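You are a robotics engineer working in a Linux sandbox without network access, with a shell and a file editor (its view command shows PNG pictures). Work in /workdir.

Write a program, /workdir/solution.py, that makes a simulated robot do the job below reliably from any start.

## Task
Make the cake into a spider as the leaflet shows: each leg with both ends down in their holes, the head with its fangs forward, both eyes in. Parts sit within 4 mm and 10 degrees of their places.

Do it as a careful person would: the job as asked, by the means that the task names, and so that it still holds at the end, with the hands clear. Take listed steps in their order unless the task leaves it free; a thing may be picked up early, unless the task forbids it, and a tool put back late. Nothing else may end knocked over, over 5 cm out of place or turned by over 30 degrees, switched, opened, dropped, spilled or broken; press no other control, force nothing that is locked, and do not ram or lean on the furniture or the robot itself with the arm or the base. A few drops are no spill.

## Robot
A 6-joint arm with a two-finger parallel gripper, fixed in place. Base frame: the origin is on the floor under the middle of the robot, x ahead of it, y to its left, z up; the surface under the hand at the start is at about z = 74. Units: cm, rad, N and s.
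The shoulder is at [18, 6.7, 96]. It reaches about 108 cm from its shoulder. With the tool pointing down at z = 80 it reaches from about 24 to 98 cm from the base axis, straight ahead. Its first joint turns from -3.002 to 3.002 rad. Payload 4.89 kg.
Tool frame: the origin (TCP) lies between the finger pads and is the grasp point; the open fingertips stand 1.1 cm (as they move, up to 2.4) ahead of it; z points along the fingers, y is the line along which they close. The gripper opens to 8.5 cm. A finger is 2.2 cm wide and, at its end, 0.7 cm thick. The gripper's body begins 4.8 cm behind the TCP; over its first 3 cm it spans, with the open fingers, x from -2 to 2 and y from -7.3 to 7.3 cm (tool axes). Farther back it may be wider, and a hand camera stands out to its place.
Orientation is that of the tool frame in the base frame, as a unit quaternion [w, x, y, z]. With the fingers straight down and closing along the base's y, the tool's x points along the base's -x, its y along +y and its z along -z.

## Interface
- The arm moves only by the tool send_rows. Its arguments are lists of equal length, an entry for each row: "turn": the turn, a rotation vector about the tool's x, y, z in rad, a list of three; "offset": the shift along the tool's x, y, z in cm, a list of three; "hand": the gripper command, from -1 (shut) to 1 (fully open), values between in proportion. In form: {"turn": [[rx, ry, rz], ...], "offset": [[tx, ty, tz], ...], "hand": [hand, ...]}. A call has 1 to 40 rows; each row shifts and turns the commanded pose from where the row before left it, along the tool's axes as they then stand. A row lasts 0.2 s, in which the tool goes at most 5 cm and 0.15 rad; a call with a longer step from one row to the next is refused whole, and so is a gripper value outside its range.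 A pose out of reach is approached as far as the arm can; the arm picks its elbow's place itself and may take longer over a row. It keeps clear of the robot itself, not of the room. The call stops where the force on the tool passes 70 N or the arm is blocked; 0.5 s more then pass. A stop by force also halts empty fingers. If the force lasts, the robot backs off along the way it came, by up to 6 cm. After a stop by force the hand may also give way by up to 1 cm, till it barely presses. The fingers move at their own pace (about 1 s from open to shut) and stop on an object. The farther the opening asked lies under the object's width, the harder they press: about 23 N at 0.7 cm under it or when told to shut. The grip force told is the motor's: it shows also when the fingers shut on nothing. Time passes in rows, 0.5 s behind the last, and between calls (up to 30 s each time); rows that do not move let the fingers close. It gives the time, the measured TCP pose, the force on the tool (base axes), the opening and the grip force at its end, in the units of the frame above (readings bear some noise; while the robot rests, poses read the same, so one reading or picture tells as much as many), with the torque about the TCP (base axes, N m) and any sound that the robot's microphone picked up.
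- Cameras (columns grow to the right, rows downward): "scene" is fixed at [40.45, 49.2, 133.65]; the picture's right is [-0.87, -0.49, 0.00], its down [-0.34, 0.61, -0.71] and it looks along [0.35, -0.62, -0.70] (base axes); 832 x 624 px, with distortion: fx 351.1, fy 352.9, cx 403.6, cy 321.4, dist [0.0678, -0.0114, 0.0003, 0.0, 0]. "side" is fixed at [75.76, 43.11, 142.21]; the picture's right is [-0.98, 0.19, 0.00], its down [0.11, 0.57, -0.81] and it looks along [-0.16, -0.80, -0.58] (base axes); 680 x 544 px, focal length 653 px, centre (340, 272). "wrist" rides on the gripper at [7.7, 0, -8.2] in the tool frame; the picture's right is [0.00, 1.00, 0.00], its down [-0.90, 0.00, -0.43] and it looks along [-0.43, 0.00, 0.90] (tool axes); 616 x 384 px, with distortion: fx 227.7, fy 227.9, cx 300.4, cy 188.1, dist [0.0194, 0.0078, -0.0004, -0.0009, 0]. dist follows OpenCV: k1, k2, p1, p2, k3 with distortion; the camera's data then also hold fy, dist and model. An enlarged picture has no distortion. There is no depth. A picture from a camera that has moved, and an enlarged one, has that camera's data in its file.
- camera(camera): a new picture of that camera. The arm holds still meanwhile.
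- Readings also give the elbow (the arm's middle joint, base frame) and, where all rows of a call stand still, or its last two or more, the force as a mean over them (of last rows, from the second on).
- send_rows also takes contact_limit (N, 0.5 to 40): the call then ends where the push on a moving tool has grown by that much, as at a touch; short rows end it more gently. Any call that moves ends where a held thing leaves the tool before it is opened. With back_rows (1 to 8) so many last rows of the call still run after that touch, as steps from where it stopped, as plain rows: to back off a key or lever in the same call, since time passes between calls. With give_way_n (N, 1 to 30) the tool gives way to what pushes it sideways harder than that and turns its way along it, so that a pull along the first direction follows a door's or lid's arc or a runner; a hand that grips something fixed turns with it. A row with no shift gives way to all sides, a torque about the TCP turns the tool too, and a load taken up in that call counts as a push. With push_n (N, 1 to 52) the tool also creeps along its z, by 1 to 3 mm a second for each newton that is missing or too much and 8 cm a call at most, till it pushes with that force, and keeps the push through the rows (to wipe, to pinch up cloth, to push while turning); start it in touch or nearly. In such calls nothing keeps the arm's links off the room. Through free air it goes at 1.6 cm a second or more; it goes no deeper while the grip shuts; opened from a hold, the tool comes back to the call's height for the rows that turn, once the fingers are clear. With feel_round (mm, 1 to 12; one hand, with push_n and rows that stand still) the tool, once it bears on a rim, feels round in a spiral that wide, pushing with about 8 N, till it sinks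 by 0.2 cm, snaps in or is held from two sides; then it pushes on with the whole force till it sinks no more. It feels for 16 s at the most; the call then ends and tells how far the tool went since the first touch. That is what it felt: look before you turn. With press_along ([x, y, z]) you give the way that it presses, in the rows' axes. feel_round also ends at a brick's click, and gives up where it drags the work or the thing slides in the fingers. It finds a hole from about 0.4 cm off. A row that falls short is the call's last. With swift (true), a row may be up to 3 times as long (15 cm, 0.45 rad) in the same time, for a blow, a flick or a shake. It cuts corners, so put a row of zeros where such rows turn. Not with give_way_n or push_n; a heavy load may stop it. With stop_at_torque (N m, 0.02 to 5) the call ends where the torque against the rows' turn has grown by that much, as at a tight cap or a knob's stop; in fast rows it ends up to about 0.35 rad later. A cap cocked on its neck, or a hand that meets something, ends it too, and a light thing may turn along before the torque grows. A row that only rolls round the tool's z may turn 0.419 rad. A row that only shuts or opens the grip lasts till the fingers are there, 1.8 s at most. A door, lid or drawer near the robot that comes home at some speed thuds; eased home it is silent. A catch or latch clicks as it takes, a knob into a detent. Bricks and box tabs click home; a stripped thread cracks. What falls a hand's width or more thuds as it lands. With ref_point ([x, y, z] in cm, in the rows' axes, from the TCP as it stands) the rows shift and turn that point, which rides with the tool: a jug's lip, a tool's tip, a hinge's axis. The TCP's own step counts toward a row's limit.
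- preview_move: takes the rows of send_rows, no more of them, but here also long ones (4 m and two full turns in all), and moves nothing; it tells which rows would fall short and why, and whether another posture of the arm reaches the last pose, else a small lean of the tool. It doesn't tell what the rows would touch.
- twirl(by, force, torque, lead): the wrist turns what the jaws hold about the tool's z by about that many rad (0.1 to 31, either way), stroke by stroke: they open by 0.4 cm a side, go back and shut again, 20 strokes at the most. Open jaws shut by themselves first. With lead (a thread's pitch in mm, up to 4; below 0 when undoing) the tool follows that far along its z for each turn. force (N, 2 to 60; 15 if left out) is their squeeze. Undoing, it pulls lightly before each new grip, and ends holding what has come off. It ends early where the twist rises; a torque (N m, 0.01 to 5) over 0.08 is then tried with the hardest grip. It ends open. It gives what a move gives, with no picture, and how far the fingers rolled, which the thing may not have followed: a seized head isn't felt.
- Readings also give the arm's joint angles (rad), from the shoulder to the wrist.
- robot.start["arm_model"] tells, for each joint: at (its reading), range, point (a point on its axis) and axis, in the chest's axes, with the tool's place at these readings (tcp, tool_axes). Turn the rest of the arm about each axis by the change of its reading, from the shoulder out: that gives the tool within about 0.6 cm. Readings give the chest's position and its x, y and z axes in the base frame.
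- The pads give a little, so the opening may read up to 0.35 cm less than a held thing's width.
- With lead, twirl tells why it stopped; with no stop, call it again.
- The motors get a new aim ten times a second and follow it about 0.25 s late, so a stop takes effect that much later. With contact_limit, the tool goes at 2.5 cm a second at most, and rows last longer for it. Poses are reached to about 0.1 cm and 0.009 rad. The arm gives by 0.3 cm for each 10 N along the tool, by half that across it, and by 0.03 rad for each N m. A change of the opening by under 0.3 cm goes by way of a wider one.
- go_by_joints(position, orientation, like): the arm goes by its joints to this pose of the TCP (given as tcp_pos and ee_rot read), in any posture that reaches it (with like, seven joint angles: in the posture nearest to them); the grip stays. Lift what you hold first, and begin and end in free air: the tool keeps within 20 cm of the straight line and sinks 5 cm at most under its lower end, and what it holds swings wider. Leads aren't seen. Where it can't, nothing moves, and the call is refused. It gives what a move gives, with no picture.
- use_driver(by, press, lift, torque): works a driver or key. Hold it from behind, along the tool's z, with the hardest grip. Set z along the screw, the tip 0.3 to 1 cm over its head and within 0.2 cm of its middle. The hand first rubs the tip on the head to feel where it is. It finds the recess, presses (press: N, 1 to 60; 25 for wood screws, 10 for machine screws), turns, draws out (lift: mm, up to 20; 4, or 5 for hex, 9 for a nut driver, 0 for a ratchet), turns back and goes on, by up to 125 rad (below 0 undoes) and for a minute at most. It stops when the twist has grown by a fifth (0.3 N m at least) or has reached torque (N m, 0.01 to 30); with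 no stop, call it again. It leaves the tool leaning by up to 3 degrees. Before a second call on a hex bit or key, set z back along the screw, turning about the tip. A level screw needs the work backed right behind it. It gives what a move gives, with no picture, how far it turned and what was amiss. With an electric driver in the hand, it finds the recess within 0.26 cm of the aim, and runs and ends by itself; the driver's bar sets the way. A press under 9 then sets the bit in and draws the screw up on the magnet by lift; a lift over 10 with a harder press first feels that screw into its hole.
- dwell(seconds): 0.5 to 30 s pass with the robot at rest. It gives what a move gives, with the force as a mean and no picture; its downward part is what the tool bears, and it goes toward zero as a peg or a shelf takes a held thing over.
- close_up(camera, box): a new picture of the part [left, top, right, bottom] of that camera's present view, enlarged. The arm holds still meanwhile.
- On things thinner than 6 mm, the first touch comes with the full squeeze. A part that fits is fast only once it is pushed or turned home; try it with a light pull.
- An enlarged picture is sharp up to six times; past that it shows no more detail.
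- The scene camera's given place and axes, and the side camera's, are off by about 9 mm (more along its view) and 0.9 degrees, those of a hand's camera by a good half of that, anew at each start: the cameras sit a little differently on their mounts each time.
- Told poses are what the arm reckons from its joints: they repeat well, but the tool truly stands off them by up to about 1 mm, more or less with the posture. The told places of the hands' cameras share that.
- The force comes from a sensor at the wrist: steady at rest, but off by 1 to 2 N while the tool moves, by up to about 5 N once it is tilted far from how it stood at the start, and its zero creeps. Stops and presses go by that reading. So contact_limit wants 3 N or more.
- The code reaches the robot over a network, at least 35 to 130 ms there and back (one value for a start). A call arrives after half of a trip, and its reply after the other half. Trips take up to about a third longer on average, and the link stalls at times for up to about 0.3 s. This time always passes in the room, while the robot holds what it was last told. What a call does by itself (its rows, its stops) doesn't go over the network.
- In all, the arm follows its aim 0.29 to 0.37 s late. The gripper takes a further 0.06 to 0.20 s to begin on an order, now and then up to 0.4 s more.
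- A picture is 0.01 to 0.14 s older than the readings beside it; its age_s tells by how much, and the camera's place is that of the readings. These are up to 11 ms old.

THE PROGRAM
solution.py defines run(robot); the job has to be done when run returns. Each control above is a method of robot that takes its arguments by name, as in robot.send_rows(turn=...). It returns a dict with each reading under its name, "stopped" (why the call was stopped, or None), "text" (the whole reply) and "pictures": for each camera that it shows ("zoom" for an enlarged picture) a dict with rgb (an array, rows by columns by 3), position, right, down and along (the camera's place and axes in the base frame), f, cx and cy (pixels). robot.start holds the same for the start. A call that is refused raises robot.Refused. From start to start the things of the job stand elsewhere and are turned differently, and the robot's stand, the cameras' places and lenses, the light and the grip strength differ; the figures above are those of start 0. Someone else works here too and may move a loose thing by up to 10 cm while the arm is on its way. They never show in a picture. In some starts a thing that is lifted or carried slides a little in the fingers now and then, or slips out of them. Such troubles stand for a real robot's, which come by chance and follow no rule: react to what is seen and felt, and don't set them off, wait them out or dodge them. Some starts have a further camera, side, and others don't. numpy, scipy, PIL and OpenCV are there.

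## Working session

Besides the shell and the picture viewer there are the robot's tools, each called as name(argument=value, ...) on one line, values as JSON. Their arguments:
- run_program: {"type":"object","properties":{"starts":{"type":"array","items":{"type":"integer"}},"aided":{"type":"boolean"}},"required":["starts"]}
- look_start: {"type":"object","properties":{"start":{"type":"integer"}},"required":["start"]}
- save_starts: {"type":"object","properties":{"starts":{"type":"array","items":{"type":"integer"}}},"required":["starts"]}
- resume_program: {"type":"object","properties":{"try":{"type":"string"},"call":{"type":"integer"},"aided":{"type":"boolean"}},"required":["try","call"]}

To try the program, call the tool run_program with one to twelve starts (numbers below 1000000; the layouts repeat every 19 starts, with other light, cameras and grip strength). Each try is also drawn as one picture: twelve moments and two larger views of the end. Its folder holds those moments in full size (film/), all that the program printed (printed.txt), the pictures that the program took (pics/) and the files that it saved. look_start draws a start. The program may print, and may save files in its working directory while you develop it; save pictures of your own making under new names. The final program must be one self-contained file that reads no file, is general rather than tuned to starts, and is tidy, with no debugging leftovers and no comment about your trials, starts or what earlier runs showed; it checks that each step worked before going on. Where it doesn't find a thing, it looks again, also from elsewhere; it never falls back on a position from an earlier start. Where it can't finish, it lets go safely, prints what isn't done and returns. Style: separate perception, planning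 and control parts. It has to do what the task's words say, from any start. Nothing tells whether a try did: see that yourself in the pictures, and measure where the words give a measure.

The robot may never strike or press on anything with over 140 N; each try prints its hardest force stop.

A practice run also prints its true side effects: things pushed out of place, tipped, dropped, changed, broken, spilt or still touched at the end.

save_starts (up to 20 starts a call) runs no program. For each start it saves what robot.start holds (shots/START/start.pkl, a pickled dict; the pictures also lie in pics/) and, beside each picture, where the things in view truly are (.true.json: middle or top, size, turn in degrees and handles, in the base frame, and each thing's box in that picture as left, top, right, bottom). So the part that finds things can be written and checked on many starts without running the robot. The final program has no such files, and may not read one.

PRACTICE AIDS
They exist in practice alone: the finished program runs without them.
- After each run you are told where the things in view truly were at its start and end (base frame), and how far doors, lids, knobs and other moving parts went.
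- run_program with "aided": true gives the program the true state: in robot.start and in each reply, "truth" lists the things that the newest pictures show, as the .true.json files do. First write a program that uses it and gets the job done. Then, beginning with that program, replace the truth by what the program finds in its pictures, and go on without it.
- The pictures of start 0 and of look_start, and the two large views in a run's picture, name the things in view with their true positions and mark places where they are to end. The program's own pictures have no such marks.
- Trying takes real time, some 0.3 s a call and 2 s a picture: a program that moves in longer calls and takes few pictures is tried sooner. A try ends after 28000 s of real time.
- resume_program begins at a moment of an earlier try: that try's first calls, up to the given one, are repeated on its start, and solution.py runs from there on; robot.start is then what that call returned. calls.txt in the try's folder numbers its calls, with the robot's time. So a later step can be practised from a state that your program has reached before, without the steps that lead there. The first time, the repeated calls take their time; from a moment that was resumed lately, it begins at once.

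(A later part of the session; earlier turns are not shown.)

```bash
cd /workdir && cat src/40_kinematics.py src/45_plan.py
```

```text
# =============================================================================
# Planning: reach, clearance, routes, viewpoints and grasps
# =============================================================================

class Kinematics:
    """The arm's joints, from the model given at the start."""
    # Within these joint angles the arm is not stretched out, and clear of itself and of its stand.
    LOW = np.array([-1.84, -np.inf, 0.4, -np.inf, 0.3, -np.inf])
    HIGH = np.array([1.84, np.inf, 2.65, np.inf, 2.55, np.inf])

    def __init__(self, start):
        model = start["arm_model"]
        chest = Pose(start["chest position"], np.transpose(start["chest axes"]))
        self.used = norm(np.array(model["axis"])) > 0.5
        self.home = np.array(model["at"])[self.used]
        self.points = chest @ np.array(model["point"])[self.used]
        self.axes = unit(np.array(model["axis"])[self.used]) @ chest.R.T
        self.tool = chest @ Pose(model["tcp"], turn(turn_vector(np.transpose(model["tool_axes"]))))
        low, high = np.array(model["range"])[self.used].T
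        self.low, self.high = np.maximum(low + 0.04, self.LOW), np.minimum(high - 0.04, self.HIGH)
        self.barred = []    # joint angles that the arm would not go to

    def forward(self, joints):
        """The tool's pose, and a point and the direction of each joint's axis."""
        motion, points, axes = Pose(), [], []
        for point, axis, change in zip(self.points, self.axes, joints - self.home):
            points.append(motion @ point)
            axes.append(motion.R @ axis)
            rotation = turn(change * axis)
            motion = motion @ Pose(point - rotation @ point, rotation)
        return motion @ self.tool, np.array(points), np.array(axes)

    def solve(self, goal):
        """Joint angles for this tool pose in the arm's usual posture, or None."""
        joints = self.home.copy()
        for _ in range(25):
            tool, points, axes = self.forward(joints)
            error = np.append(goal.p - tool.p, 30 * turn_vector(goal.R @ tool.R.T))
            if norm(error) < 0.005:
                joints[5] = (joints[5] + np.pi) % (2 * np.pi) - np.pi
                return joints
            effect = np.hstack([np.cross(axes, tool.p - points), 30 * axes])
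            step = np.linalg.solve(effect @ effect.T + np.eye(6), effect @ error)
            joints += step / max(1, np.abs(step[:5]).max() / 0.5)
            joints[2] = max(joints[2], self.low[2] / 2)
        return None

    def reaches(self, pose):
        joints = self.solve(pose)
        return (joints is not None and np.all((self.low < joints) & (joints < self.high))
                and all(norm((joints - barred)[:5]) > 0.2 for barred in self.barred))

    def wrist(self, pose):
        """Where the first two wrist joints are, for a pose within reach."""
        return self.forward(self.solve(pose))[1][3:5]

    def bar(self, pose):
        """Takes note that the arm would not go to this pose."""
        if (joints := self.solve(pose)) is not None:
            self.barred.append(joints)

    def within_reach(self, pose):
        """The pose, shifted and turned as little as needed to be reached; or None."""
        outward = unit(pose.p * (1, 1, 0))
        for pull, way, spin in product(np.arange(0, 40, 1.5), (-outward, X, outward), (0, 0.3)):
            nearer = pose.shifted(pull * way).nudged([0, 0, 0, 0, 0, spin])
            if self.reaches(nearer):
                return nearer
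        return None

    def between(self, start, goal, shares):
        """Poses along the straight line, turning the way that the wrist can."""
        if norm(start.step_to(goal)[3:]) > 0.05:
            first, last = self.solve(start), self.solve(goal)
            if first is not None and last is not None:
                return [Pose(start.p + s * (goal.p - start.p), self.forward(first + s * (last - first))[0].R)
                        for s in shares]
        return [start.nudged(s * start.step_to(goal)) for s in shares]


def tool_down(heading, lean=0.0):
    """Fingers down and the camera toward `heading`; with lean, the wrist tips that way too."""
    return axes_round(-Z, bearing(heading)) @ turn(-lean * Y)


def viewpoint(camera, target, heading, slant, distance, lean=0.0):
    """The tool pose that puts the hand camera `slant` off the vertical over the target."""
    eye = target + distance * (np.sin(slant) * bearing(heading) + np.cos(slant) * Z)
    rotation = tool_down(heading, lean)
    return Pose(eye - rotation @ camera.p, rotation)


GAP = 0.5               # between each open finger and the part
STAND_OFF = 6.0         # where the hand looks before it closes in
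CARRY_HEIGHT = 13.5     # of the lowest point of hand and part over the table, on the way
FLATTEST = 1.15         # the most that the hand may lean

# A way to grip: the tool's pose in the part's frame, the width gripped, the opening asked
# for, and how little it is liked.
Hold = namedtuple("Hold", "tool width grip cost")
# A way to set a held part in: its turn in its place, and how far over the place it is let go.
Landing = namedtuple("Landing", "spin drop cost")


def hold_at(shape, contact, rotation, bite, cost, offset=0.0, width=None):
    """Fingertips `bite` past the contact point, and `offset` aside along the tool's x."""
    width = width or 2 * shape.radius
    tool = Pose(contact - rotation @ (offset, 0, fingertip(width) - bite), rotation)
    return Hold(tool, width, width + shape.grip - 2 * shape.radius, cost)


@lru_cache
def holds(shape):
    """The ways to grip a part of this shape."""
    headings = 2 * np.pi * np.arange(24) / 24
    leans = (0, -0.4, -0.6, -0.8, -1.0, -1.3, -1.6, -2.0, -2.4, 0.4, 0.6, 0.8, 1.2, 1.6, 2.0, 2.4)
    if shape is HEAD:
        # The head swings in the fingers unless the pads cover its rim on both sides of the middle.
        depths = ((0.3, 0.9, 0, 0.0), (0.3, 0.4, 0, 0.15), (0, 0.5, 0.55, 0.3), (0, 0.5, -0.55, 0.3))
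        ways = [hold_at(shape, height * Z, tool_down(heading, lean), bite, 0.2 * max(lean, 0) + cost, offset)
                for heading, lean, (height, bite, offset, cost) in product(headings, (*leans, 2.2, -2.2, np.pi), depths)]
        fingers = Space(finger_boxes(2 * shape.radius))
        return [hold for hold in ways if fingers.distance(hold.tool.inverse() @ shape.fangs).min() > 0.28]
    if shape is EYE:
        waist, middle = -0.35 * Z, shape.tips[0] + shape.length / 2 * Z
        across = [hold_at(shape, waist, tool_down(heading, lean), bite, 2 * (0.55 - bite) + 0.5 * offset ** 2, offset)
                  for heading, lean, bite, offset
                  in product(headings, leans, (0.55, 0.4, 0.25), (0, 0.35, -0.35, 0.65, -0.65))]
        ways = [axes_round(way, np.cross(side * Z, way)) for way, side in product(bearing(headings), (1, -1))]
        lengthwise = [hold_at(shape, middle, way, bite, 2.0 - bite, offset, shape.length)
                      for way, bite, offset in product(ways, (0.6, 0.45), (0, 0.3, -0.3))]
        return across + lengthwise
    # Leaning out over the foot gives the camera the best view of it.
    return [hold_at(shape, 0 * Z, tool_down(heading, lean), 1.1, 0.8 * heading + 3 * abs(lean - 0.45))
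            for heading, lean in product((0, np.pi), (0, 0.15, 0.3, 0.45, -0.2, -0.4))]


def surface(solid, gap):
    """Points on a box, at most `gap` apart."""
    steps = [np.linspace(-half, half, int(2 * half / gap) + 2) for half in solid.half]
    points = np.array(list(product(*steps)))
    return solid.pose @ points[np.any(np.abs(points) > solid.half - 1e-6, axis=1)]


@lru_cache
def hand_points(width):
    """Points on the hand, open and shut on this width, and the margin that each needs."""
    fine = finger_boxes(width + 2 * GAP)[1:5] + finger_boxes(width - 0.1)[1:3]
    coarse = finger_boxes(width + 2 * GAP)[:1] + finger_boxes(width + 2 * GAP)[5:]
    wrist = box((-4.5, -4.5, -30), (4.5, 4.5, -20))
    groups = [(fine, 0.8, 0.0), (coarse, 1.6, 0.1), (HAND_BOXES, 2.5, 0.6), ([wrist], 5.0, 2.0)]
    points = [np.vstack([surface(solid, gap) for solid in solids]) for solids, gap, _ in groups]
    return np.vstack(points), np.concatenate([[group[2]] * len(each) for group, each in zip(groups, points)])


def backed_off(tool, distance):
    return tool @ Pose(-distance * Z)


def raised(tool, part_points):
    """The tool over this pose, so high that hand and part pass over everything."""
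    hand = np.vstack([surface(solid, 20) for solid in finger_boxes(3.0) + HAND_BOXES] + [part_points])
    return tool.shifted(max(TABLE_HEIGHT + CARRY_HEIGHT - (tool @ hand)[:, 2].min(), 0) * Z)


def clear_of_leaflet(scene, tool):
    """The pose, brought forward till the hand is well off the leaflet."""
    hand = np.vstack([surface(solid, 4.0) for solid in finger_boxes(8.5) + HAND_BOXES])
    while Space(scene.leaflet).distance(tool @ hand).min() < 2.0:
        tool = tool.shifted(scene.station.R[:, 0])
    return tool


def route(kinematics, start, goal, part_points):
    """Waypoints up, across and down."""
    up, over = (kinematics.within_reach(raised(pose, part_points)) or pose for pose in (start, goal))
    turning = kinematics.between(up, over, (0.25, 0.5, 0.75))
    sag = max(raised(pose, part_points).p[2] - pose.p[2] for pose in turning)
    if sag > 0.5:
        up, over = (kinematics.within_reach(pose.shifted(sag * Z)) or pose for pose in (up, over))
    return [pose for pose, end in ((up, start), (over, goal)) if norm(pose.p - end.p) > 0.2] + [goal]


def laid_on(shape, rotation, spot):
    """The pose of a part, turned this way, that just touches the table at the spot."""
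    depth = 1000 - Space(moved(Pose(R=rotation), shape.solids)).distance(-1000 * Z[None])[0]
    return Pose(spot + depth * Z, rotation)


def resting_poses(shape, pose, spot):
    """Poses in which a part can be put down on this spot of the table: as it lies, or more upright."""
    level_axis = unit(np.cross(pose.R[:, 2], Z)) if np.sin(pose.tilt) > 0.1 else pose.R[:, 1]
    for tilt in (0.0, *((0.8, 1.1, np.pi / 2) if shape is HEAD else ()), pose.tilt):
        for heading in 2 * np.pi * spaced(12) if tilt <= pose.tilt else ():
            yield laid_on(shape, turn(heading * Z) @ turn((pose.tilt - tilt) * level_axis) @ pose.R, spot)


def leaning(way):
    """The cost of having the fingers point this way."""
    lean = np.arccos(np.clip(-way[..., 2], -1, 1))
    return np.where(lean < FLATTEST, 0.3 * lean + 0.6 * lean ** 2, np.inf)


class Planner:
    """Finds ways to take one part from where it is to a place."""
    ENOUGH, LEAST = 0.45, 0.08      # clearance of the hand
    WRIST_ROOM = 7.5                # round the middle of each wrist joint

    def __init__(self, kinematics, scene, part):
        self.kinematics, self.scene, self.part = kinematics, scene, part
        self.rooms, self.known = {}, {}
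        self.holds = holds(part.shape)
        self.ways = np.array([hold.tool.R[:, 2] for hold in self.holds])
        self.costs = np.array([hold.cost for hold in self.holds])

    def room(self, tool):
        cell = tuple(np.round(tool.p / 4))
        if cell not in self.rooms:
            self.rooms[cell] = self.scene.room(tool.p, self.part)
        return self.rooms[cell]

    def gap(self, tool, hold):
        points, margins = hand_points(hold.width)
        return (self.room(tool).distance(tool @ points) - margins).min()

    def suits_arm(self, tool):
        """Whether the arm reaches the pose, with its wrist joints clear of everything."""
        return (self.kinematics.reaches(tool)
                and self.room(tool).distance(self.kinematics.wrist(tool)).min() > self.WRIST_ROOM)

    def effort(self, tool, hold):
        """The cost of having the hand at this pose: infinite if it is out of reach or not clear."""
        key = (hold.width, *np.round([*tool.p, *tool.R.ravel()], 3))
            self.known[key] = np.inf
            clearance = self.ENOUGH
            for pose in (tool, backed_off(tool, 2.0), backed_off(tool, STAND_OFF), tool.shifted(2.5 * Z)):
                clearance = min(clearance, self.gap(pose, hold))
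                if clearance < self.LEAST:
                    return np.inf
            high = raised(tool, hold.tool.inverse() @ self.part.shape.tips)
            if all(self.suits_arm(pose) for pose in (tool, backed_off(tool, STAND_OFF), high)):
                winding = angle_between(tool.R[:, 0] * (1, 1, 0), -tool.p * (1, 1, 0))
                self.known[key] = leaning(tool.R[:, 2]) + 0.02 * winding + 1.5 * (self.ENOUGH - clearance)

    def landing(self, hold, place):
        """The best way to set the part into its place with this hold, or None."""
        shape, best = self.part.shape, None
        spins = 2 * np.pi * np.arange(24) / 24 if shape is EYE else [0.0]
        for drop, angle in product(np.arange(0, shape.peg - 0.55, 0.3), spins):
            if 2 * drop + leaning(hold.tool.R[:, 2]) < (np.inf if best is None else best.cost):
                spin = Pose.upright(0 * Z, angle)
                cost = 2 * drop + self.effort((place @ spin @ hold.tool).shifted(drop * Z), hold)
                if cost < (np.inf if best is None else best.cost):
                    best = Landing(spin, drop, cost)
        return best

    def best_hold(self, start, end, end_cost):
        """The hold with the least cost for taking the part at `start` and having it at `end`, or None."""
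        best, best_cost = None, np.inf
        end_bounds = leaning(self.ways @ end.R.T)
        bounds = self.costs + leaning(self.ways @ start.R.T) + end_bounds
        for index in np.argsort(bounds, kind="stable"):
            if bounds[index] >= best_cost:
                break
            hold = self.holds[index]
            cost = hold.cost + self.effort(start @ hold.tool, hold)
            if cost + end_bounds[index] < best_cost and cost + (extra := end_cost(hold)) < best_cost:
                best, best_cost = hold, cost + extra
        return best

    def direct(self, start, place):
        """The best hold that serves both to take the part at `start` and to set it in, or None."""
        return self.best_hold(start, place, lambda hold: getattr(self.landing(hold, place), "cost", np.inf))

    def shifts(self, start, spot):
        """Holds with which the part can be taken at `start`, each with a pose on this spot of the table."""
        for rest in resting_poses(self.part.shape, start, spot):
            hold = self.best_hold(start, rest, lambda hold: self.effort(rest @ hold.tool, hold))
            if hold is not None:
                yield hold, rest

    def detour(self, spot, place):
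        """A hold, and a pose on this spot from which the part gets to its place in one hold or two; or None."""
        options = sorted(self.shifts(self.part.pose, spot), key=lambda pair: 10 * pair[1].tilt + pair[0].cost)
        last = (option for option in options if self.direct(option[1], place))
        last_but_one = (option for option in options
                        if any(self.direct(later, place) for _, later in self.shifts(option[1], spot)))
        return next(chain(last, last_but_one), None)
```

```bash
cd /workdir && cat src/60_control.py src/65_lookout.py
```

```text
# =============================================================================
# Control: the arm, the fingers and the hand camera
# =============================================================================

class Trouble(Exception):
    """A step did not work out."""


class Slip(Trouble):
    """The robot felt the held part go, and stopped."""


class Arm:
    """Moves the tool and the fingers, and keeps the latest readings."""
    WIDEST = 8.52
    REST = [np.zeros(6)] * 2

    def __init__(self, robot):
        self.robot = robot
        self.kinematics = Kinematics(robot.start)
        self.asked = self.WIDEST
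        self.load = np.zeros((0, 3))    # the ends of a held part, in the tool frame
        self.read(robot.start)

    def read(self, reply):
        w, x, y, z = reply["ee_rot"]
        self.tool = Pose(reply["tcp_pos"], Rotation.from_quat([x, y, z, w]).as_matrix())
        self.opening, self.squeeze = reply["opening"], reply["finger_force"]
        self.stopped = reply["stopped"]

    def send(self, steps, **options):
        """Sends rows of six numbers; False if the robot stopped before their end."""
        hand = float(np.clip(2 * self.asked / self.WIDEST - 1, -1, 1))
        for first in range(0, len(steps), 40):
            rows = np.array(steps[first:first + 40], float)
            try:
                self.read(self.robot.send_rows(offset=rows[:, :3].tolist(), turn=rows[:, 3:].tolist(),
                                               hand=[hand] * len(rows), **options))
            except self.robot.Refused as refusal:
                raise Trouble(f"a move was refused ({refusal})") from refusal
            if self.stopped:
                return False
        return True

    def rows(self, start, goal, stride):
        """Rows that ease in and out along the straight line."""
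        fine = [start, *self.kinematics.between(start, goal, np.arange(1, 9) / 8)]
        steps = np.array([a.step_to(b) for a, b in zip(fine, fine[1:])])
        count = int(12 * max(norm(steps[:, :3]).max() / stride, norm(steps[:, 3:]).max() / 0.14)) + 1
        shares = np.arange(1, count + 1) / count
        poses = [start, *self.kinematics.between(start, goal, shares ** 2 * (3 - 2 * shares))]
        return [a.step_to(b) for a, b in zip(poses, poses[1:])]

    def move(self, *goals, stride=4.5):
        """Goes through the poses, in free air, and comes to rest."""
        steps = [step for start, goal in zip((self.tool, *goals), goals)
                 for step in self.rows(start, goal, stride)]
        if not self.send(steps + self.REST):
            raise (Slip if "left the tool" in self.stopped else Trouble)(f"the arm was stopped ({self.stopped})")
        if norm(self.tool.p - goals[-1].p) > 2:
            self.kinematics.bar(goals[-1])
            raise Trouble("the arm fell short")

    def travel(self, goal):
        """Goes to the pose over everything on the table."""
        self.move(*route(self.kinematics, self.tool, goal, self.load))

    def creep(self, goal, stride, limit, stir=0.0):
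        """Goes slowly toward the pose till it pushes with `limit`; gives the distance left.

        With `stir`, it goes round in level circles of that radius on the way.
        """
        step = self.tool.step_to(goal)
        count = int(max(norm(step[:3]) / stride, norm(step[3:]) / 0.04)) + 1
        poses = [self.tool.nudged(step * index / count).shifted(stir * (0 < index < count) * bearing(1.05 * index))
                 for index in range(count + 1)]
        self.send([a.step_to(b) for a, b in zip(poses, poses[1:])] + self.REST, contact_limit=limit)
        return norm(self.tool.p - goal.p)

    def set_opening(self, opening):
        if abs(opening - self.asked) > 0.01:
            self.asked = opening
            self.send(self.REST)

    def mean_squeeze(self):
        """The grip force, from several readings, as a light grip is hardly above their noise."""
        readings = []
        for _ in range(5):
            self.send(self.REST[:1])
            readings.append(self.squeeze)
        return np.mean(readings)

    def feels_part(self):
        """Whether any of a few readings shows more grip force than empty fingers do."""
        for _ in range(10):
            if self.squeeze > 0.25:
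                return True
            self.send(self.REST[:1])
        return False


class HandCamera:
    """Takes enlarged pictures with the camera on the gripper."""

    def __init__(self, robot, arm):
        self.robot, self.arm = robot, arm
        self.mount = Mount()
        self.first = View(robot.start["pictures"]["wrist"], self.mount, arm.tool, arm.opening)
        self.place = arm.tool.inverse() @ self.first.told

    def look(self, target, radius):
        """A view of what lies within `radius` of the target."""
        lens = self.first
        seen = (self.arm.tool @ self.place).inverse() @ target
        depth = max(seen[2], 1.0)
        share = np.clip(2 * radius * lens.focal[1] / depth / lens.size[1] * norm(seen) / depth, 1 / 6, 1)
        middle = seen[:2] / depth * lens.focal + lens.centre
        corner = np.clip(middle - share * lens.size / 2, 0, (1 - share) * lens.size)
        frame = [int(edge) for edge in (*corner, *(corner + share * lens.size))]
        picture = self.robot.close_up(camera="wrist", box=frame)["pictures"]["zoom"]
        return View(picture, self.mount, self.arm.tool, self.arm.opening)


# =============================================================================
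# Control: looking about
# =============================================================================

class Lookout:
    """Takes the hand camera to where it can see, and keeps the scene up to date."""
    # Heading from the board's forward, slant, distance and lean of the views of the board.
    BOARD_VIEWS = ((1.57, 0.35, 24, 0), (2.36, 0.17, 23, 0), (0.52, 0.79, 27, 0.44),
                   (-1.57, 0.35, 24, 0), (-0.79, 0.79, 27, 0.44))
    # Forward and left of the cake: where the camera looks down from to see the whole table.
    STATIONS = ((6, -40), (20, -30), (6, -22), (21, -10), (6, 0), (22, 10), (22, 28), (22, 46),
                (6, 46), (-8, 46), (-6, 24), (6, 22))

    def __init__(self, robot, arm):
        self.robot, self.arm = robot, arm
        self.camera = HandCamera(robot, arm)
        self.scene = None
        self.overview = []      # the views of the latest survey
        self.surveys = 0
        self.false_leads = []

    def go_to_see(self, target, heading, slant, distance, lean=0.0):
        tool = viewpoint(self.camera.place, target, heading, slant, distance, lean)
        if self.scene is not None:
            tool = clear_of_leaflet(self.scene, tool)
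        tool = self.arm.kinematics.within_reach(raised(tool, self.arm.load))
        if tool is not None:
            self.arm.travel(tool)

    def find_board(self, rough):
        """The board, looked for from above round this pose and from the sides of it."""
        for shift in (0, 15, -15, 30, -30):
            middle = rough @ (shift * Y)
            self.go_to_see(middle, rough.heading, 0.17, 33)
            view = self.camera.look(middle - 4 * Z, 26)
            board = Thing(BOARD, spot_board(view, middle)[0])
            if fit(board, [view], [2, 2, 1.5, 0.02, 0.02, 0.1], (1.5, 0.8, 0.5, 0.3, 0.2)) > 0.45:
                board.pose = Pose.upright(np.append(board.pose.p[:2], rough.p[2]), board.pose.heading)
                return board, view
        raise Trouble("the cake is not to be seen")

    def see_board(self, board, stances):
        views = []
        for heading, slant, distance, lean in stances:
            self.go_to_see(board.pose.p, board.pose.heading + heading, slant, distance, lean)
            views.append(self.camera.look(board.pose.p - 4 * Z, 12))
        return views

    def calibrate(self, rough):
        """Finds the board near this pose, and by it how the hand camera truly sits."""
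        self.camera.mount.error = Pose()
        board, view = self.find_board(rough)
        views = [view, *self.see_board(board, self.BOARD_VIEWS)]
        if fit(board, views, [1, 1, 0.1, 0.001, 0.001, 0.1], (1.5, 1, 0.5, 0.3, 0.2, 0.15),
               mount_spread=[0.5, 0.5, 1, 0.01, 0.01, 0.01]) < 0.7:
            raise Trouble("the cake is not clearly seen")
        return board

    def begin(self):
        """Goes by each camera's first picture in turn, the clearest first, till the board is found."""
        fixed = [View(picture, Mount()) for name, picture in self.robot.start["pictures"].items() if name != "wrist"]
        ahead = self.arm.tool.p + 20 * X
        guesses = sorted((spot_board(view, ahead) for view in (self.camera.first, *fixed)), key=lambda pair: -pair[1])
        for rough, _ in guesses:
            try:
                self.scene = Scene(self.calibrate(rough))
                return self.scene
            except Trouble as trouble:
                print(f"Looking for the cake: {trouble}")
        raise Trouble("the cake is not found")

    def refind_board(self):
        """Finds the board anew, with all that is on it."""
        board, view = self.find_board(self.scene.board.pose)
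        self.scene.move_board(board.pose)
        views = [view, *self.see_board(board, self.BOARD_VIEWS[::3])]
        fit(board, views, level(0.5, 0.03), (0.6, 0.3, 0.2, 0.15), self.scene.solids(self.scene.board))
        self.scene.move_board(board.pose)

    def survey(self):
        """Looks over the whole table for the loose parts, each time from other places."""
        station, views, targets = self.scene.station, [], []
        aside = 5 * bearing(2.4 * self.surveys) * (self.surveys > 0)
        self.surveys += 1
        for forward, left in self.STATIONS:
            spot = station @ (np.array([forward, left, BOARD.height]) + aside)
            self.go_to_see(spot, station.heading, 0.0, 31)
            view = self.camera.look(spot - station.R @ (12, 0, 4), 21)
            ray = view.ray(view.size / 2)
            views.append(view)
            targets.append(view.pose.p + ray * (TABLE_HEIGHT + 4 - view.pose.p[2]) / ray[2])
        self.overview = views
        self.scene.take_stock(views, targets, self.false_leads)

    def free_spots(self, part):
        """Spots of the table, apart from each other, that the survey showed bare; the best first."""
        spots = []
        for spot in self.scene.roomy_spots(part):
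            if all(norm(spot - other) > 5 for other in spots) and any(is_bare(v, spot, part) for v in self.overview):
                spots.append(spot)
        return spots

    def sees_bare(self, spot, part):
        self.go_to_see(spot, self.scene.station.heading, 0.38, 27)
        return is_bare(self.camera.look(spot, 7), spot, part)

    def inspect(self, part):
        """Measures a loose part from three sides."""
        shape, centre, views = part.shape, part.pose.p, []
        radius = 11 if isinstance(shape, LegShape) else 7
        for heading in (0, 1.9, -1.9):
            self.go_to_see(centre, self.scene.station.heading + heading, 0.38, 27)
            views.append(self.camera.look(centre, radius))
        near = [point for point, _ in sightings(shape, views, [centre] * 3)
                if norm(point - centre) < radius and self.scene.may_hold_part(point)]
        blockers = self.scene.solids(part, self.scene.stand)
        seen = Thing(shape, part.pose)
        found = [(seen, fit(seen, views, [0.5] * 3 + [0.3] * 3, (0.6, 0.4, 0.3, 0.2, 0.15), blockers))]
        found += [recognise(shape, point, views, blockers) for point in near[:3] or [centre]]
        seen, quality = max(found[::-1], key=lambda pair: pair[1] - 0.03 * norm(pair[0].pose.p - centre))
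        if quality < 0.58:
            self.false_leads.append(centre)
            raise Trouble(f"no {shape.name} where it was seen")
        part.pose = seen.pose
        self.scene.set_straight(part)

    def confirm(self, part):
        """A last look at a part from the hand's way in."""
        seen = Thing(part.shape, part.pose)
        view = self.camera.look(*frame_round(part))
        blockers = self.scene.solids(part, self.scene.stand)
        fixed = Z if self.scene.stands(part) else part.pose.p - view.pose.p
        if fit(seen, [view], [0.3, 0.3, 0.03, 0.01, 0.01, 0.03], (0.5, 0.3, 0.2, 0.12), blockers,
               axes=axes_round(fixed)) < 0.45:
            raise Trouble(f"the {part.shape.name} is no longer where it was")
        part.pose = seen.pose

    def review(self):
        """Checks all fitted parts from three sides; those that sit badly count as open again."""
        scene = self.scene
        views = self.see_board(scene.board, ((1.3, 0.5, 24, 0), (0, 0.6, 24, 0), (-1.3, 0.5, 24, 0)))
        board = Thing(BOARD, scene.board.pose)
        if fit(board, views, level(0.3, 0.02), (0.5, 0.3, 0.2, 0.15), scene.solids(scene.board)) < 0.5:
            self.refind_board()
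            raise Trouble("the cake has been moved")
        scene.move_board(board.pose)
        for seat in scene.seats:
            part = scene.fitted.get(seat.label)
            if part is not None:
                quality = fit(part, views, [0.3] * 3 + [0.1] * 3, (0.5, 0.3, 0.2, 0.15), scene.solids(part))
                if quality < 0.5 or not scene.sits(seat, part):
                    scene.unfit(seat)
```

```bash
cd /workdir && cat src/70_job.py
```

```text
# =============================================================================
# Control: taking a part and setting it in
# =============================================================================

class Fitter:
    """Handles one part at a time."""
    LOOK_HEIGHT = 3.5   # over its place, where a part and its holes are measured
    TOUCH = 4.0         # the push at which a move near things ends

    def __init__(self, arm, lookout):
        self.arm, self.lookout, self.scene = arm, lookout, lookout.scene
        self.part = None
        self.hold = None        # as last measured
        self.first_hold = None  # as the part was taken
        self.origin = None      # the part's pose before it was taken

    def planner(self):
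        return Planner(self.arm.kinematics, self.scene, self.part)

    def pinch(self, part, hold):
        """Closes the fingers lightly. They land a little differently each time, and a dent narrows a part."""
        for less in (0, 0, 0.03, 0.06, 0.09, 0.12, 0.15, 0.18):
            self.arm.set_opening(hold.grip - less)
            if self.arm.mean_squeeze() > 0.25:
                return
            self.arm.set_opening(hold.width + 0.55)
            self.arm.set_opening(hold.width + 0.7)
            self.lookout.confirm(part)
        raise Trouble(f"the fingers do not get hold of the {part.shape.name}")

    def pick(self, part, hold):
        arm = self.arm
        arm.set_opening(hold.width + 2 * GAP)
        arm.travel(backed_off(part.pose @ hold.tool, STAND_OFF))
        self.lookout.confirm(part)
        goal = part.pose @ hold.tool
        if arm.creep(backed_off(goal, 2.0), 0.5, self.TOUCH) > 0.4 or arm.creep(goal, 0.3, self.TOUCH) > 0.3:
            raise Trouble(f"something is in the way to the {part.shape.name}")
        self.pinch(part, hold)
        self.scene.loose.remove(part)
        self.part, self.hold, self.first_hold, self.origin = part, hold, hold, part.pose
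        held = arm.tool.inverse() @ part.pose
        self.note_hold(held.shifted((hold.tool.inverse().p - held.p)[1] * Y))
        across = held.R[1]
        part.squash = np.eye(3) - (1 - hold.grip / hold.width) * np.outer(across, across)
        self.carry(arm.move, arm.tool.shifted(2.5 * Z), stride=0.6)
        self.watch_part(closely=not isinstance(part.shape, LegShape))

    def note_hold(self, held):
        """Takes note of the part's pose in the tool frame."""
        self.hold = self.hold._replace(tool=held.inverse())
        self.arm.load = held @ self.part.shape.tips

    def tool_for(self, place, height):
        return place.shifted(height * Z) @ self.hold.tool

    def tool_to_look(self, place):
        """Over the place; a hand that leans under its camera stands back, or the fingers would hide the holes."""
        tool = self.tool_for(place, self.LOOK_HEIGHT)
        return backed_off(tool, 9 * max(tool.R[2, 0], 0))

    def carry(self, move, *goal, **options):
        """Makes the move; where the robot feels the part go, looks whether it is still there."""
        for _ in range(4):
            try:
                return move(*goal, **options)
            except Slip:
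                self.watch_part()
        raise Trouble(f"the {self.part.shape.name} keeps slipping")

    def watch_part(self, place=None, closely=False):
        """Measures how the part sits in the fingers; gives the view, which shows its place too."""
        part, arm = self.part, self.arm
        part.pose = arm.tool @ self.hold.tool.inverse()
        view = self.lookout.camera.look(*frame_round(part, place))
        quality = fit_in_hand(part, view, arm.tool, self.scene.solids(), closely)
        if quality < 0.75 and not arm.feels_part():
            raise Trouble(f"the {part.shape.name} is not in the fingers")
        if quality < 0.3 and place is not None and isinstance(part.shape, LegShape):
            raise Trouble(f"it is not clear how the {part.shape.name} hangs in the fingers")
        self.note_hold(arm.tool.inverse() @ part.pose)
        return view

    def watch_place(self, view, seat, carrier):
        """Measures where the holes are, as seen from here; False if they are not where they were."""
        blockers = self.scene.solids(self.scene.carrier(seat)) + self.part.solids
        heading = 0.004 if carrier.shape is BOARD else 0.03
        return fit(carrier, [view], level(0.15, heading), (0.3, 0.2, 0.15, 0.1), blockers) > 0.45

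    def plan_landing(self, place):
        """The part's pose in this place, turned as suits the hand, and how far over it to let go."""
        landing = self.planner().landing(self.hold, place)
        if landing is None:
            raise Trouble(f"the {self.part.shape.name} cannot be set in as it is held")
        return place @ landing.spin, landing.drop

    def hover(self, seat):
        """Brings the part high over its holes; gives the thing that they are in, as seen from there."""
        for _ in range(3):
            carrier = Thing(self.scene.carrier(seat).shape, self.scene.carrier(seat).pose)
            place, _ = self.plan_landing(carrier.pose @ seat.pose)
            self.carry(self.arm.travel, raised(self.tool_to_look(place), self.arm.load))
            if self.watch_place(self.watch_part(place), seat, carrier):
                return carrier
            self.carry(self.lookout.refind_board)
        raise Trouble(f"the place of the {seat.label} is not seen")

    def line_up(self, seat, carrier):
        """Measures part and holes from close by; False if either was not as expected."""
        place, _ = self.plan_landing(carrier.pose @ seat.pose)
        tool, before = self.tool_to_look(place), self.arm.load
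        if isinstance(seat.shape, LegShape):    # a step to the rear sets the foot off against the plain board
            tool = tool.shifted(1.1 * np.sign(seat.pose.p[1]) * place.R[:, 1])
        self.carry(self.arm.move, tool, stride=2.0)
        if not self.watch_place(self.watch_part(place, closely=True), seat, carrier):
            carrier.pose = self.hover(seat).pose
            return False
        return norm(self.arm.load - before).max() < 0.5

    def lower(self, seat, carrier, stir):
        """Lowers the part's pegs into their holes; True if they went in."""
        arm, shape = self.arm, self.part.shape
        place, drop = self.plan_landing(carrier.pose @ seat.pose)
        self.carry(arm.move, self.tool_for(place, shape.peg + 1.2), stride=1.0)
        arm.creep(self.tool_for(place, shape.peg + 0.2), 0.3, self.TOUCH)
        arm.creep(self.tool_for(place, drop - 0.1), 0.08 if stir else 0.2, self.TOUCH, stir)
        leg = isinstance(shape, LegShape)
        view = self.watch_part(place, closely=not leg)      # a foot in its hole cannot be measured
        if leg and not self.watch_place(view, seat, Thing(BOARD, carrier.pose)):
            return False
        off = place.step_to(self.part.pose)
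        return norm(off[:2]) < 0.3 and off[2] < drop + 0.45 and misfit(shape, self.part.pose, place)[1] < 0.12

    def set_in(self, seat):
        """Puts the held part into its holes."""
        carrier, attempt = self.hover(seat), 0
        for _ in range(9):
            if self.line_up(seat, carrier):
                if self.lower(seat, carrier, stir=0.1 * min(attempt + (seat.shape is HEAD), 2)):
                    return
                attempt += 1
                self.carry(self.arm.move, self.arm.tool.shifted(2.5 * Z), stride=0.6)
        raise Trouble(f"the {seat.label} does not go in")

    def let_go(self):
        """Opens the fingers and draws the hand back."""
        arm = self.arm
        if self.part is not None:
            arm.set_opening(self.hold.width + 2 * GAP)
            self.part.squash = np.eye(3)
        self.part, arm.load = None, arm.load[:0]
        arm.move(backed_off(arm.tool, 2.0), backed_off(arm.tool, STAND_OFF), stride=2.0)

    def put_down(self, rest):
        """Lowers the held part to this pose, or till it rests on something; as it hangs, if it has swung far."""
        shape = self.part.shape
        self.carry(self.arm.travel, rest.shifted(self.LOOK_HEIGHT * Z) @ self.first_hold.tool)
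        self.watch_part(closely=True)
        if not self.planner().suits_arm(self.tool_for(rest, 0.0)) or misfit(shape, self.part.pose, rest)[1] > 0.3:
            rest = laid_on(shape, self.part.pose.R, np.append(rest.p[:2], self.scene.table_height))
        self.carry(self.arm.move, self.tool_for(rest, 2.5), stride=1.0)
        self.arm.creep(self.tool_for(rest, 0.0), 0.1, self.TOUCH, stir=0.1 * isinstance(shape, LegShape))

    def give_up(self):
        """Frees the hand; a part that is still in it goes back to where it was taken."""
        try:
            if self.part is not None and self.arm.feels_part():
                self.put_down(self.origin)
        finally:
            self.let_go()

    def shift(self, part, hold, rest):
        """Puts a part down elsewhere on the table, turned another way."""
        self.pick(part, hold)
        self.put_down(rest)
        self.let_go()
        part.pose = rest
        self.scene.loose.append(part)

    def transfer(self, part, seat, hold):
        self.pick(part, hold)
        self.set_in(seat)
        self.let_go()
        part.pose = self.scene.place(seat)
        self.scene.note_fitted(seat, part)


# =============================================================================
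# The job
# =============================================================================

class Job:
    TRIES = 8       # for each part

    def __init__(self, robot):
        self.arm = Arm(robot)
        self.lookout = Lookout(robot, self.arm)
        self.scene = self.lookout.begin()
        self.fitter = Fitter(self.arm, self.lookout)
        self.failures = {seat.label: 0 for seat in self.scene.seats}

    def next_seat(self):
        """The first open seat of the leaflet that is still worth a try."""
        for seat in self.scene.open_seats():
            if self.failures[seat.label] < self.TRIES and seat.carrier in ("board", *self.scene.fitted):
                return seat
        return None

    def planner(self, part):
        return Planner(self.arm.kinematics, self.scene, part)

    def fit_directly(self, part, seat):
        """Takes the part to the seat in one hold, if it is not there already; False if no hold serves."""
        scene = self.scene
        if not (isinstance(part.shape, LegShape) and scene.stands(part)):
            self.lookout.inspect(part)
        for other in scene.open_seats(part.shape):
            if scene.sits(other, part):
                scene.note_fitted(other, part)
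                return True
        hold = self.planner(part).direct(part.pose, scene.place(seat))
        if hold is not None:
            self.fitter.transfer(part, seat, hold)
        return hold is not None

    def move_aside(self, part, place):
        """Puts the part down on the table where, and as, it is better taken; False if there is no way."""
        planner = self.planner(part)
        for spot in self.lookout.free_spots(part)[:8]:
            detour = planner.detour(spot, place)
            if detour is not None and self.lookout.sees_bare(spot, part):
                self.fitter.shift(part, *detour)
                return True
        return False

    def fill(self, seat):
        """Fits a part to the seat, by way of the table if none can be taken there as it lies."""
        place = self.scene.place(seat)
        parts = [part for part in self.scene.loose if part.shape is seat.shape]
        parts.sort(key=lambda part: (part.pose.tilt < 0.8, norm(part.pose.p - place.p)))
        if any(self.fit_directly(part, seat) for part in parts):
            return
        for part in parts:
            for _ in range(4):
                if not self.move_aside(part, place):
                    break
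                if self.fit_directly(part, seat):
                    return
        raise Trouble(f"no {seat.shape.name} to take")

    def check(self):
        count = len(self.scene.fitted)
        self.lookout.review()
        if len(self.scene.fitted) < count:
            raise Trouble("a part does not sit in its place")

    def recover(self):
        try:
            self.fitter.give_up()
        except Trouble as trouble:
            print(f"While freeing the hand: {trouble}")

    def work(self):
        stock_known = False
        while (seat := self.next_seat()) is not None:
            try:
                if not stock_known:
                    self.lookout.survey()
                self.fill(seat)
                stock_known = True
                if not self.scene.open_seats(seat.shape):
                    self.check()
            except Trouble as trouble:
                print(f"{seat.label}: {trouble}")
                self.failures[seat.label] += 1
                stock_known = False
                self.recover()


def run(robot):
    try:
        job = Job(robot)
    except Trouble as trouble:
        print(f"Nothing is done: {trouble}")
        return
    job.work()
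    undone = [seat.label for seat in job.scene.open_seats()]
    print("Not done: " + ", ".join(undone) if undone else "The spider is complete.")
```

```bash
cd /workdir && cat src/00_geometry.py src/10_shapes.py
```

```text
"""Makes the cake into the spider of the leaflet: eight legs, a head, two eyes.

Lengths are in cm, angles in rad, forces in N. The parts of this file are
geometry, the shapes of the things, perception, planning, control and the job.
"""
from collections import namedtuple
from functools import lru_cache
from itertools import chain, combinations, product

import cv2
import numpy as np
from scipy.ndimage import gaussian_filter1d
from scipy.spatial.transform import Rotation

# =============================================================================
# Geometry
# =============================================================================

X, Y, Z = np.eye(3)


def norm(v):
    return np.linalg.norm(v, axis=-1)


def unit(v):
    return v / np.maximum(norm(v), 1e-9)[..., None]


def turn(rotation_vector):
    return cv2.Rodrigues(np.array(rotation_vector, float))[0]


def turn_vector(matrix):
    return cv2.Rodrigues(np.array(matrix, float))[0].ravel()


def bearing(angle):
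    """Level unit vector(s) with this heading."""
    return np.stack([np.cos(angle), np.sin(angle), np.zeros_like(angle)], axis=-1)


def axes_round(z, x=(0.31, 0.93, 0.17)):
    """Rotation matrix with this z axis and its x axis as near as can be to x."""
    z = unit(np.asarray(z, float))
    y = unit(np.cross(z, x))
    return np.column_stack([np.cross(y, z), y, z])


def angle_between(a, b):
    return np.arccos(np.clip(np.dot(unit(a), unit(b)), -1, 1))


class Pose:
    """A position p and a rotation R. `a @ b` chains poses or maps points."""

    def __init__(self, p=(0, 0, 0), R=np.eye(3)):
        self.p = np.array(p, float)
        self.R = np.array(R, float)

    @staticmethod
    def upright(p, heading):
        return Pose(p, turn(heading * Z))

    def __matmul__(self, other):
        if isinstance(other, Pose):
            return Pose(self @ other.p, self.R @ other.R)
        return np.asarray(other, float) @ self.R.T + self.p

    def inverse(self):
        return Pose(-self.p @ self.R, self.R.T)

    def shifted(self, shift):
        return Pose(self.p + shift, self.R)

    def nudged(self, step):
        """The pose after a shift and a turn (six numbers) in its own axes."""
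        return self @ Pose(step[:3], turn(step[3:]))

    def step_to(self, other):
        """The six numbers that nudge this pose onto the other."""
        change = self.inverse() @ other
        return np.concatenate([change.p, turn_vector(change.R)])

    @property
    def heading(self):
        return np.arctan2(self.R[1, 0], self.R[0, 0])

    @property
    def tilt(self):
        return angle_between(self.R[:, 2], Z)


# A box of these half sizes, grown by `radius` sideways and by `fillet` all round.
Solid = namedtuple("Solid", "pose half radius fillet dark", defaults=(0.0, 0.0, False))


def box(low, high):
    low, high = np.array(low, float), np.array(high, float)
    return Solid(Pose((low + high) / 2), np.abs(high - low) / 2)


def cylinder(radius, bottom, top):
    return Solid(Pose((bottom + top) / 2 * Z), (top - bottom) / 2 * Z, radius)


def ball(centre, radius):
    return Solid(Pose(centre), np.zeros(3), 0.0, radius)


def rod(a, b, radius):
    return Solid(Pose((a + b) / 2, axes_round(b - a)), norm(b - a) / 2 * Z, 0.0, radius)


def chocolate(*solids):
    return [solid._replace(dark=True) for solid in solids]


def moved(pose, solids):
    return [solid._replace(pose=pose @ solid.pose) for solid in solids]


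class Space:
    """Tells how far points are from a set of solids."""

    def __init__(self, solids):
        solids = list(solids) or [ball(-1e4 * Z, 0.0)]
        self.axes = np.hstack([s.pose.R for s in solids])
        self.origins = np.hstack([s.pose.p @ s.pose.R for s in solids])
        self.half = np.array([s.half for s in solids])
        self.radius = np.array([s.radius for s in solids])
        self.fillet = np.array([s.fillet for s in solids])

    def distance(self, points):
        local = (points @ self.axes - self.origins).reshape(len(points), len(self.half), 3)
        out = np.abs(local) - self.half
        across = np.hypot(np.maximum(out[..., 0], 0), np.maximum(out[..., 1], 0))
        across += np.minimum(np.maximum(out[..., 0], out[..., 1]), 0) - self.radius
        apart = np.hypot(np.maximum(across, 0), np.maximum(out[..., 2], 0))
        return (apart + np.minimum(np.maximum(across, out[..., 2]), 0) - self.fillet).min(axis=1)

    def hides(self, points, eye, skip=0.1):
        """Which of the points lie behind a solid, seen from the eye; the first `skip` does not count."""
        ways, ranges = unit(eye - points), norm(eye - points)
        gone = np.full(len(points), skip)
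        hidden = np.zeros(len(points), bool)
        for _ in range(20):
            going = np.flatnonzero(~hidden & (gone < np.minimum(ranges, 20)))
            if not len(going):
                break
            free = self.distance(points[going] + gone[going, None] * ways[going])
            hidden[going] = free < 0
            gone[going] += np.maximum(free, 0.3)
        return hidden


# =============================================================================
# Shapes: what the things measure, and how they look to a camera at `eye`
# =============================================================================

TABLE_HEIGHT = 74.0

# A part's `grip` is the opening that holds it lightly: the parts are soft, and the
# gripper crushes them when it is asked to close much farther.

# Edge points with outward normals, the colour that falls off along the normals,
# and the widest search in which the edge is not mistaken for a neighbour.
Edge = namedtuple("Edge", "points normals colour reach", defaults=(np.inf,))

# A small spot of some colour, seen from the side that it faces (0: from all sides).
Mark = namedtuple("Mark", "point facing colour")


def spaced(count):
    return (np.arange(count) + 0.5) / count


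def crease(points, tangents, outward, eye):
    normals = unit(np.cross(points - eye, tangents))
    return points, normals * np.sign(np.sum(normals * outward, axis=1))[:, None]


def rim(centre, radius, count, eye):
    """A level circle."""
    outward = bearing(2 * np.pi * spaced(count))
    return crease(centre + radius * outward, np.cross(Z, outward), outward, eye)


def oblong(centre, half_x, half_y, corner, gap, eye):
    """The straight stretches of a level rectangle, a point every `gap`."""
    points, outward = [], []
    for out, near, far in ((X, half_x, half_y), (-X, half_x, half_y),
                           (Y, half_y, half_x), (-Y, half_y, half_x)):
        steps = (2 * spaced(int(2 * (far - corner) / gap) + 1) - 1) * (far - corner)
        points += [centre + near * out + step * np.cross(Z, out) for step in steps]
        outward += [out] * len(steps)
    return crease(np.array(points), np.cross(Z, outward), np.array(outward), eye)


def far_side(points, normals, eye):
    """Those points of a solid's top edge that stand out against the background."""
    keep = np.sum((normals * (eye - points))[:, :2], axis=1) < 0
    return points[keep], normals[keep]


def rod_sides(a, b, radius, count, eye):
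    along = unit(b - a)
    toward = eye - a - along * np.dot(eye - a, along)
    sine = min(radius / norm(toward), 1.0)
    side = np.sqrt(1 - sine ** 2) * np.cross(along, unit(toward))
    normals = np.repeat([sine * unit(toward) + side, sine * unit(toward) - side], count, axis=0)
    return a + np.tile(spaced(count), 2)[:, None] * (b - a) + radius * normals, normals


def rod_end(centre, radius, count, eye):
    """The lower end of an upright rod, on the side toward the camera."""
    way = eye - centre
    outward = bearing(np.arctan2(way[1], way[0]) + np.linspace(-0.7, 0.7, count))
    return crease(centre + radius * outward, np.cross(Z, outward), outward - Z, eye)


def ball_outline(centre, radius, count, eye):
    sine = radius / norm(eye - centre)
    normals = np.sqrt(1 - sine ** 2) * bearing(2 * np.pi * spaced(count)) + sine * Z
    normals = normals @ axes_round(eye - centre).T
    return centre + radius * normals, normals


def lathe(*profile):
    """Points on a body turned about z from (radius, height) pairs."""
    return np.vstack([r * bearing(2 * np.pi * spaced(72)) + z * Z for r, z in profile])


def taper(*profile):
    """The corners of level rectangles, from (half x, half y, height) triples."""
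    return np.array([(a * x, b * y, z) for x, y, z in profile for a, b in product((-1, 1), repeat=2)])


def outline(body, count, eye):
    """The outline of the convex body round these points."""
    middle = body.mean(axis=0)
    axes = axes_round(middle - eye)
    seen = (body - eye) @ axes
    flat = seen / seen[:, 2:]
    hull = cv2.convexHull(np.float32(100 * flat[:, :2]), returnPoints=False).ravel()
    corners = body[np.append(hull, hull[0])]
    lengths = np.append(0, np.cumsum(norm(np.diff(flat[np.append(hull, hull[0])], axis=0))))
    at = spaced(count) * lengths[-1]
    points = np.column_stack([np.interp(at, lengths, column) for column in corners.T])
    tangents = np.diff(corners, axis=0)[np.searchsorted(lengths, at) - 1]
    return crease(points, tangents, (points - middle) @ axes[:, :2] @ axes[:, :2].T, eye)


class BoardShape:
    """The cake on its board. Origin: the middle of the cake's top; x points forward."""
    name = "cake board"
    height = 6.2
    slab_middle = np.array([-1.2, 0.0, -4.5])
    slab_half = (10.92, 14.93)
    slot = np.array([4.0, 0.0, 0.0])
    hip_radius = 5.3
    leg_headings = {"short leg": np.radians([114, 86, -114, -86]),
                    "long leg": np.radians([142, 58, -142, -58])}
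    solids = [*chocolate(cylinder(6.5, -4.4, 0.0), ball((-2.2, 0, -0.5), 3.1)),
              Solid(Pose((-1.2, 0, -5.4)), np.array([8.0, 12.0, 0.8]), 3.0)]

    def edges(self, eye):
        slab = oblong(self.slab_middle, *self.slab_half, 3.0, 1.0, eye)
        edges = [Edge(*far_side(*slab, eye), "orange"),
                 Edge(*far_side(*rim(-0.12 * Z, 6.54, 80, eye), eye), "dark"),
                 Edge(*oblong(self.slot - 0.09 * Z, 0.46, 0.74, 0.15, 0.2, eye), "dark", 0.3)]
        for leg in (SHORT_LEG, LONG_LEG):
            for out in bearing(self.leg_headings[leg.name]):
                hip, foot = self.hip_radius * out, (self.hip_radius + leg.span) * out
                edges += [Edge(*rim(hip - 0.09 * Z, 0.51, 10, eye), "dark", 0.3),
                          Edge(*rim(foot - 4.6 * Z, 0.49, 10, eye), "dull", 0.5)]
        return edges


class LegShape:
    """An arch from hip to foot. Origin: the knee ball; x points to the foot's side."""
    radius, grip = 0.83, 1.58
    thickness = 0.415
    peg = 1.1

    def __init__(self, name, colour, span, knee_out, knee_up):
        self.name, self.colour, self.span = name, colour, span
        self.standing = BoardShape.height + knee_up
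        self.hip = np.array([-knee_out, 0.0, -knee_up])
        self.elbow = self.hip + 1.37 * Z
        self.ankle = self.hip + span * X - 0.7 * Z
        self.foot = self.hip + span * X - 5.4 * Z
        self.tips = np.array([self.hip - self.peg * Z, self.foot])
        self.bones = [(self.tips[0] + 0.4 * Z, self.elbow), (self.elbow, 0 * Z),
                      (0 * Z, self.ankle), (self.ankle, self.foot + 0.4 * Z)]
        collar = moved(Pose(self.hip), [cylinder(0.78, 0.0, 0.4)])
        self.solids = [ball(0 * Z, self.radius), *chocolate(*(rod(a, b, self.thickness) for a, b in self.bones), *collar)]
        self.marks = [Mark(a + share * (b - a), 0 * Z, "dark") for a, b in self.bones
                      for share in spaced(int(norm(b - a))) if norm(a + share * (b - a)) > 1.2]

    def edges(self, eye):
        def sides(a, b, skip_a, skip_b, count):
            way = unit(b - a)
            return Edge(*rod_sides(a + skip_a * way, b - skip_b * way, self.thickness, count, eye), "chocolate")
        return [Edge(*ball_outline(0 * Z, self.radius, 28, eye), self.colour),
                sides(self.elbow, 0 * Z, 0.3, 1.0, 10),
                sides(0 * Z, self.ankle, 1.0, 0.2, 14),
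                sides(self.ankle, self.foot, 0.2, 0.3, 10),
                Edge(*rod_end(self.foot + 0.15 * Z, 0.4, 22, eye), "toe")]


class HeadShape:
    """A disc on a flat peg. Origin: the middle of the disc; x points to the fangs."""
    name, colour, radius, grip = "head", "dark", 2.47, 4.66
    bottom, peg, standing = -1.2, 1.5, 2.7
    disc = lathe((1.75, -1.2), (2.465, -0.73), (2.465, 0.95), (2.42, 1.1))
    stem = taper((0.42, 0.71, -1.2), (0.42, 0.71, -2.35), (0.26, 0.62, -2.7))
    sockets = np.array([[0.2, 1.15, 1.1], [0.2, -1.15, 1.1]])
    fangs = 2.52 * bearing(np.array([0.25, -0.25])) + 0.1 * Z
    tips = np.array([[0.0, 0.0, -2.7]])
    solids = [*chocolate(cylinder(2.46, -0.73, 1.05), cylinder(1.7, -1.2, 0)), box((-0.4, -0.65, -2.7), (0.4, 0.65, 0))]
    marks = [*(Mark(socket, Z, "dark") for socket in sockets),
             *(Mark(fang, unit(fang), "white") for fang in fangs),
             *(Mark(side * Y - 2.3 * Z, -Z, "white") for side in (0.5, -0.5))]

    def edges(self, eye):
        edges = [Edge(*outline(self.disc, 60, eye), "chocolate"), Edge(*outline(self.stem, 28, eye), "white")]
        for socket in self.sockets:
            if unit(eye - socket)[2] > 0.45:
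                edges.append(Edge(*rim(socket - 0.04 * Z, 0.355, 14, eye), "black", 0.3))
        for fang in self.fangs:
            if unit(eye - fang) @ unit(fang) > 0.1:
                outward = np.repeat([np.cross(Z, unit(fang)), np.cross(unit(fang), Z)], 4, axis=0)
                slopes = Z + 0.28 * outward
                points = fang + 0.235 * outward + np.tile([-0.4, -0.2, 0.0, 0.2], 2)[:, None] * slopes
                edges.append(Edge(*crease(points, slopes, outward, eye), "white", 0.3))
        return edges


class EyeShape:
    """A bead on a thin peg. Origin: the middle of the bead; z points to the pupil."""
    name, colour, radius, grip = "eye", "white", 0.95, 1.795
    bottom, peg, standing, length = -0.75, 1.2, 2.0, 3.05
    bead = lathe((0.61, -0.75), (0.95, -0.42), (0.95, 0.44), (0.85, 0.64), (0.55, 0.92))
    tips = np.array([[0.0, 0.0, -1.95]])
    solids = [Solid(Pose(0.08 * Z), 0.32 * Z, 0.42, 0.5), cylinder(0.29, -1.92, 0)]
    marks = [Mark(1.03 * Z, Z, "dark"), Mark(-1.35 * Z, -0.3 * Z, "white")]

    def edges(self, eye):
        points, normals = outline(self.bead, 36, eye)
        aside = np.abs(points @ unit(np.cross(Z, eye)))
        free = (aside > np.where(points[:, 2] < 0, 0.35, 0.55)) | (unit(eye)[2] > 0.88)    # of peg and pupil
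        pupil, outward = rim(0.95 * Z, 0.505, 24, eye)
        on_white = unit(pupil) @ unit(eye) > 0.45
        return [Edge(points[free], normals[free], "white"),
                Edge(*rod_sides(-1.7 * Z, -0.9 * Z, 0.3, 5, eye), "white", 0.5),
                Edge(*rod_end(-1.95 * Z, 0.17, 4, eye), "white", 0.5),
                Edge(pupil[on_white], outward[on_white], "black", 0.5)]


class StandShape:
    """The wooden topper stand. Origin: the middle of its top."""
    name, height, half = "topper stand", 2.3, (3.0, 7.5)
    solids = [Solid(Pose(-1.15 * Z), np.array([2.0, 6.5, 1.15]), 1.0)]

    def edges(self, eye):
        return [Edge(*far_side(*oblong(0 * Z, *self.half, 1.0, 0.4, eye), eye), "wood")]


class BlockShape:
    """One leg's stretch of a drying block. Origin: its hip hole; x points to the foot hole."""
    name = "drying block"
    solids = [box((-1.6, -2.4, -6.2), (1.6, 2.4, 0.0)), box((1.6, -2.4, -6.2), (9.0, 2.4, -4.4)),
              box((9.0, -2.4, -6.2), (9.6, 2.4, -5.3))]


BOARD, HEAD, EYE, STAND, BLOCK = BoardShape(), HeadShape(), EyeShape(), StandShape(), BlockShape()
SHORT_LEG = LegShape("short leg", "purple", 5.7, 3.17, 3.52)
LONG_LEG = LegShape("long leg", "green", 7.3, 4.05, 4.62)


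def fingertip(opening):
    """How far the fingertips stand ahead of the TCP."""
    return np.sqrt(5.75 ** 2 - (opening / 2 - 0.55) ** 2) - 3.3


def finger_boxes(opening):
    """The fingers and their linkage, in the tool frame."""
    tip, half = fingertip(opening), opening / 2
    span = max(half + 3.2, 6.4)
    boxes = [box((-2, -span, -9.5), (2, span, tip - 6))]
    for near, far, thick, wide in ((0, 0.6, 0.9, 1.1), (0.6, 3.6, 1.45, 1.1), (3.6, 6, 3.2, 1.95)):
        boxes += [box((-wide, side * half, tip - far), (wide, side * (half + thick), tip - near))
                  for side in (1, -1)]
    return boxes


HAND_BOXES = [box((-3.8, -3.8, -20), (3.8, 3.8, -6.5)), box((3.8, -1.4, -11.5), (10, 1.4, -7.4)),
              box((-6, -1.5, -13), (-3.8, 1.5, -7.5))]
```

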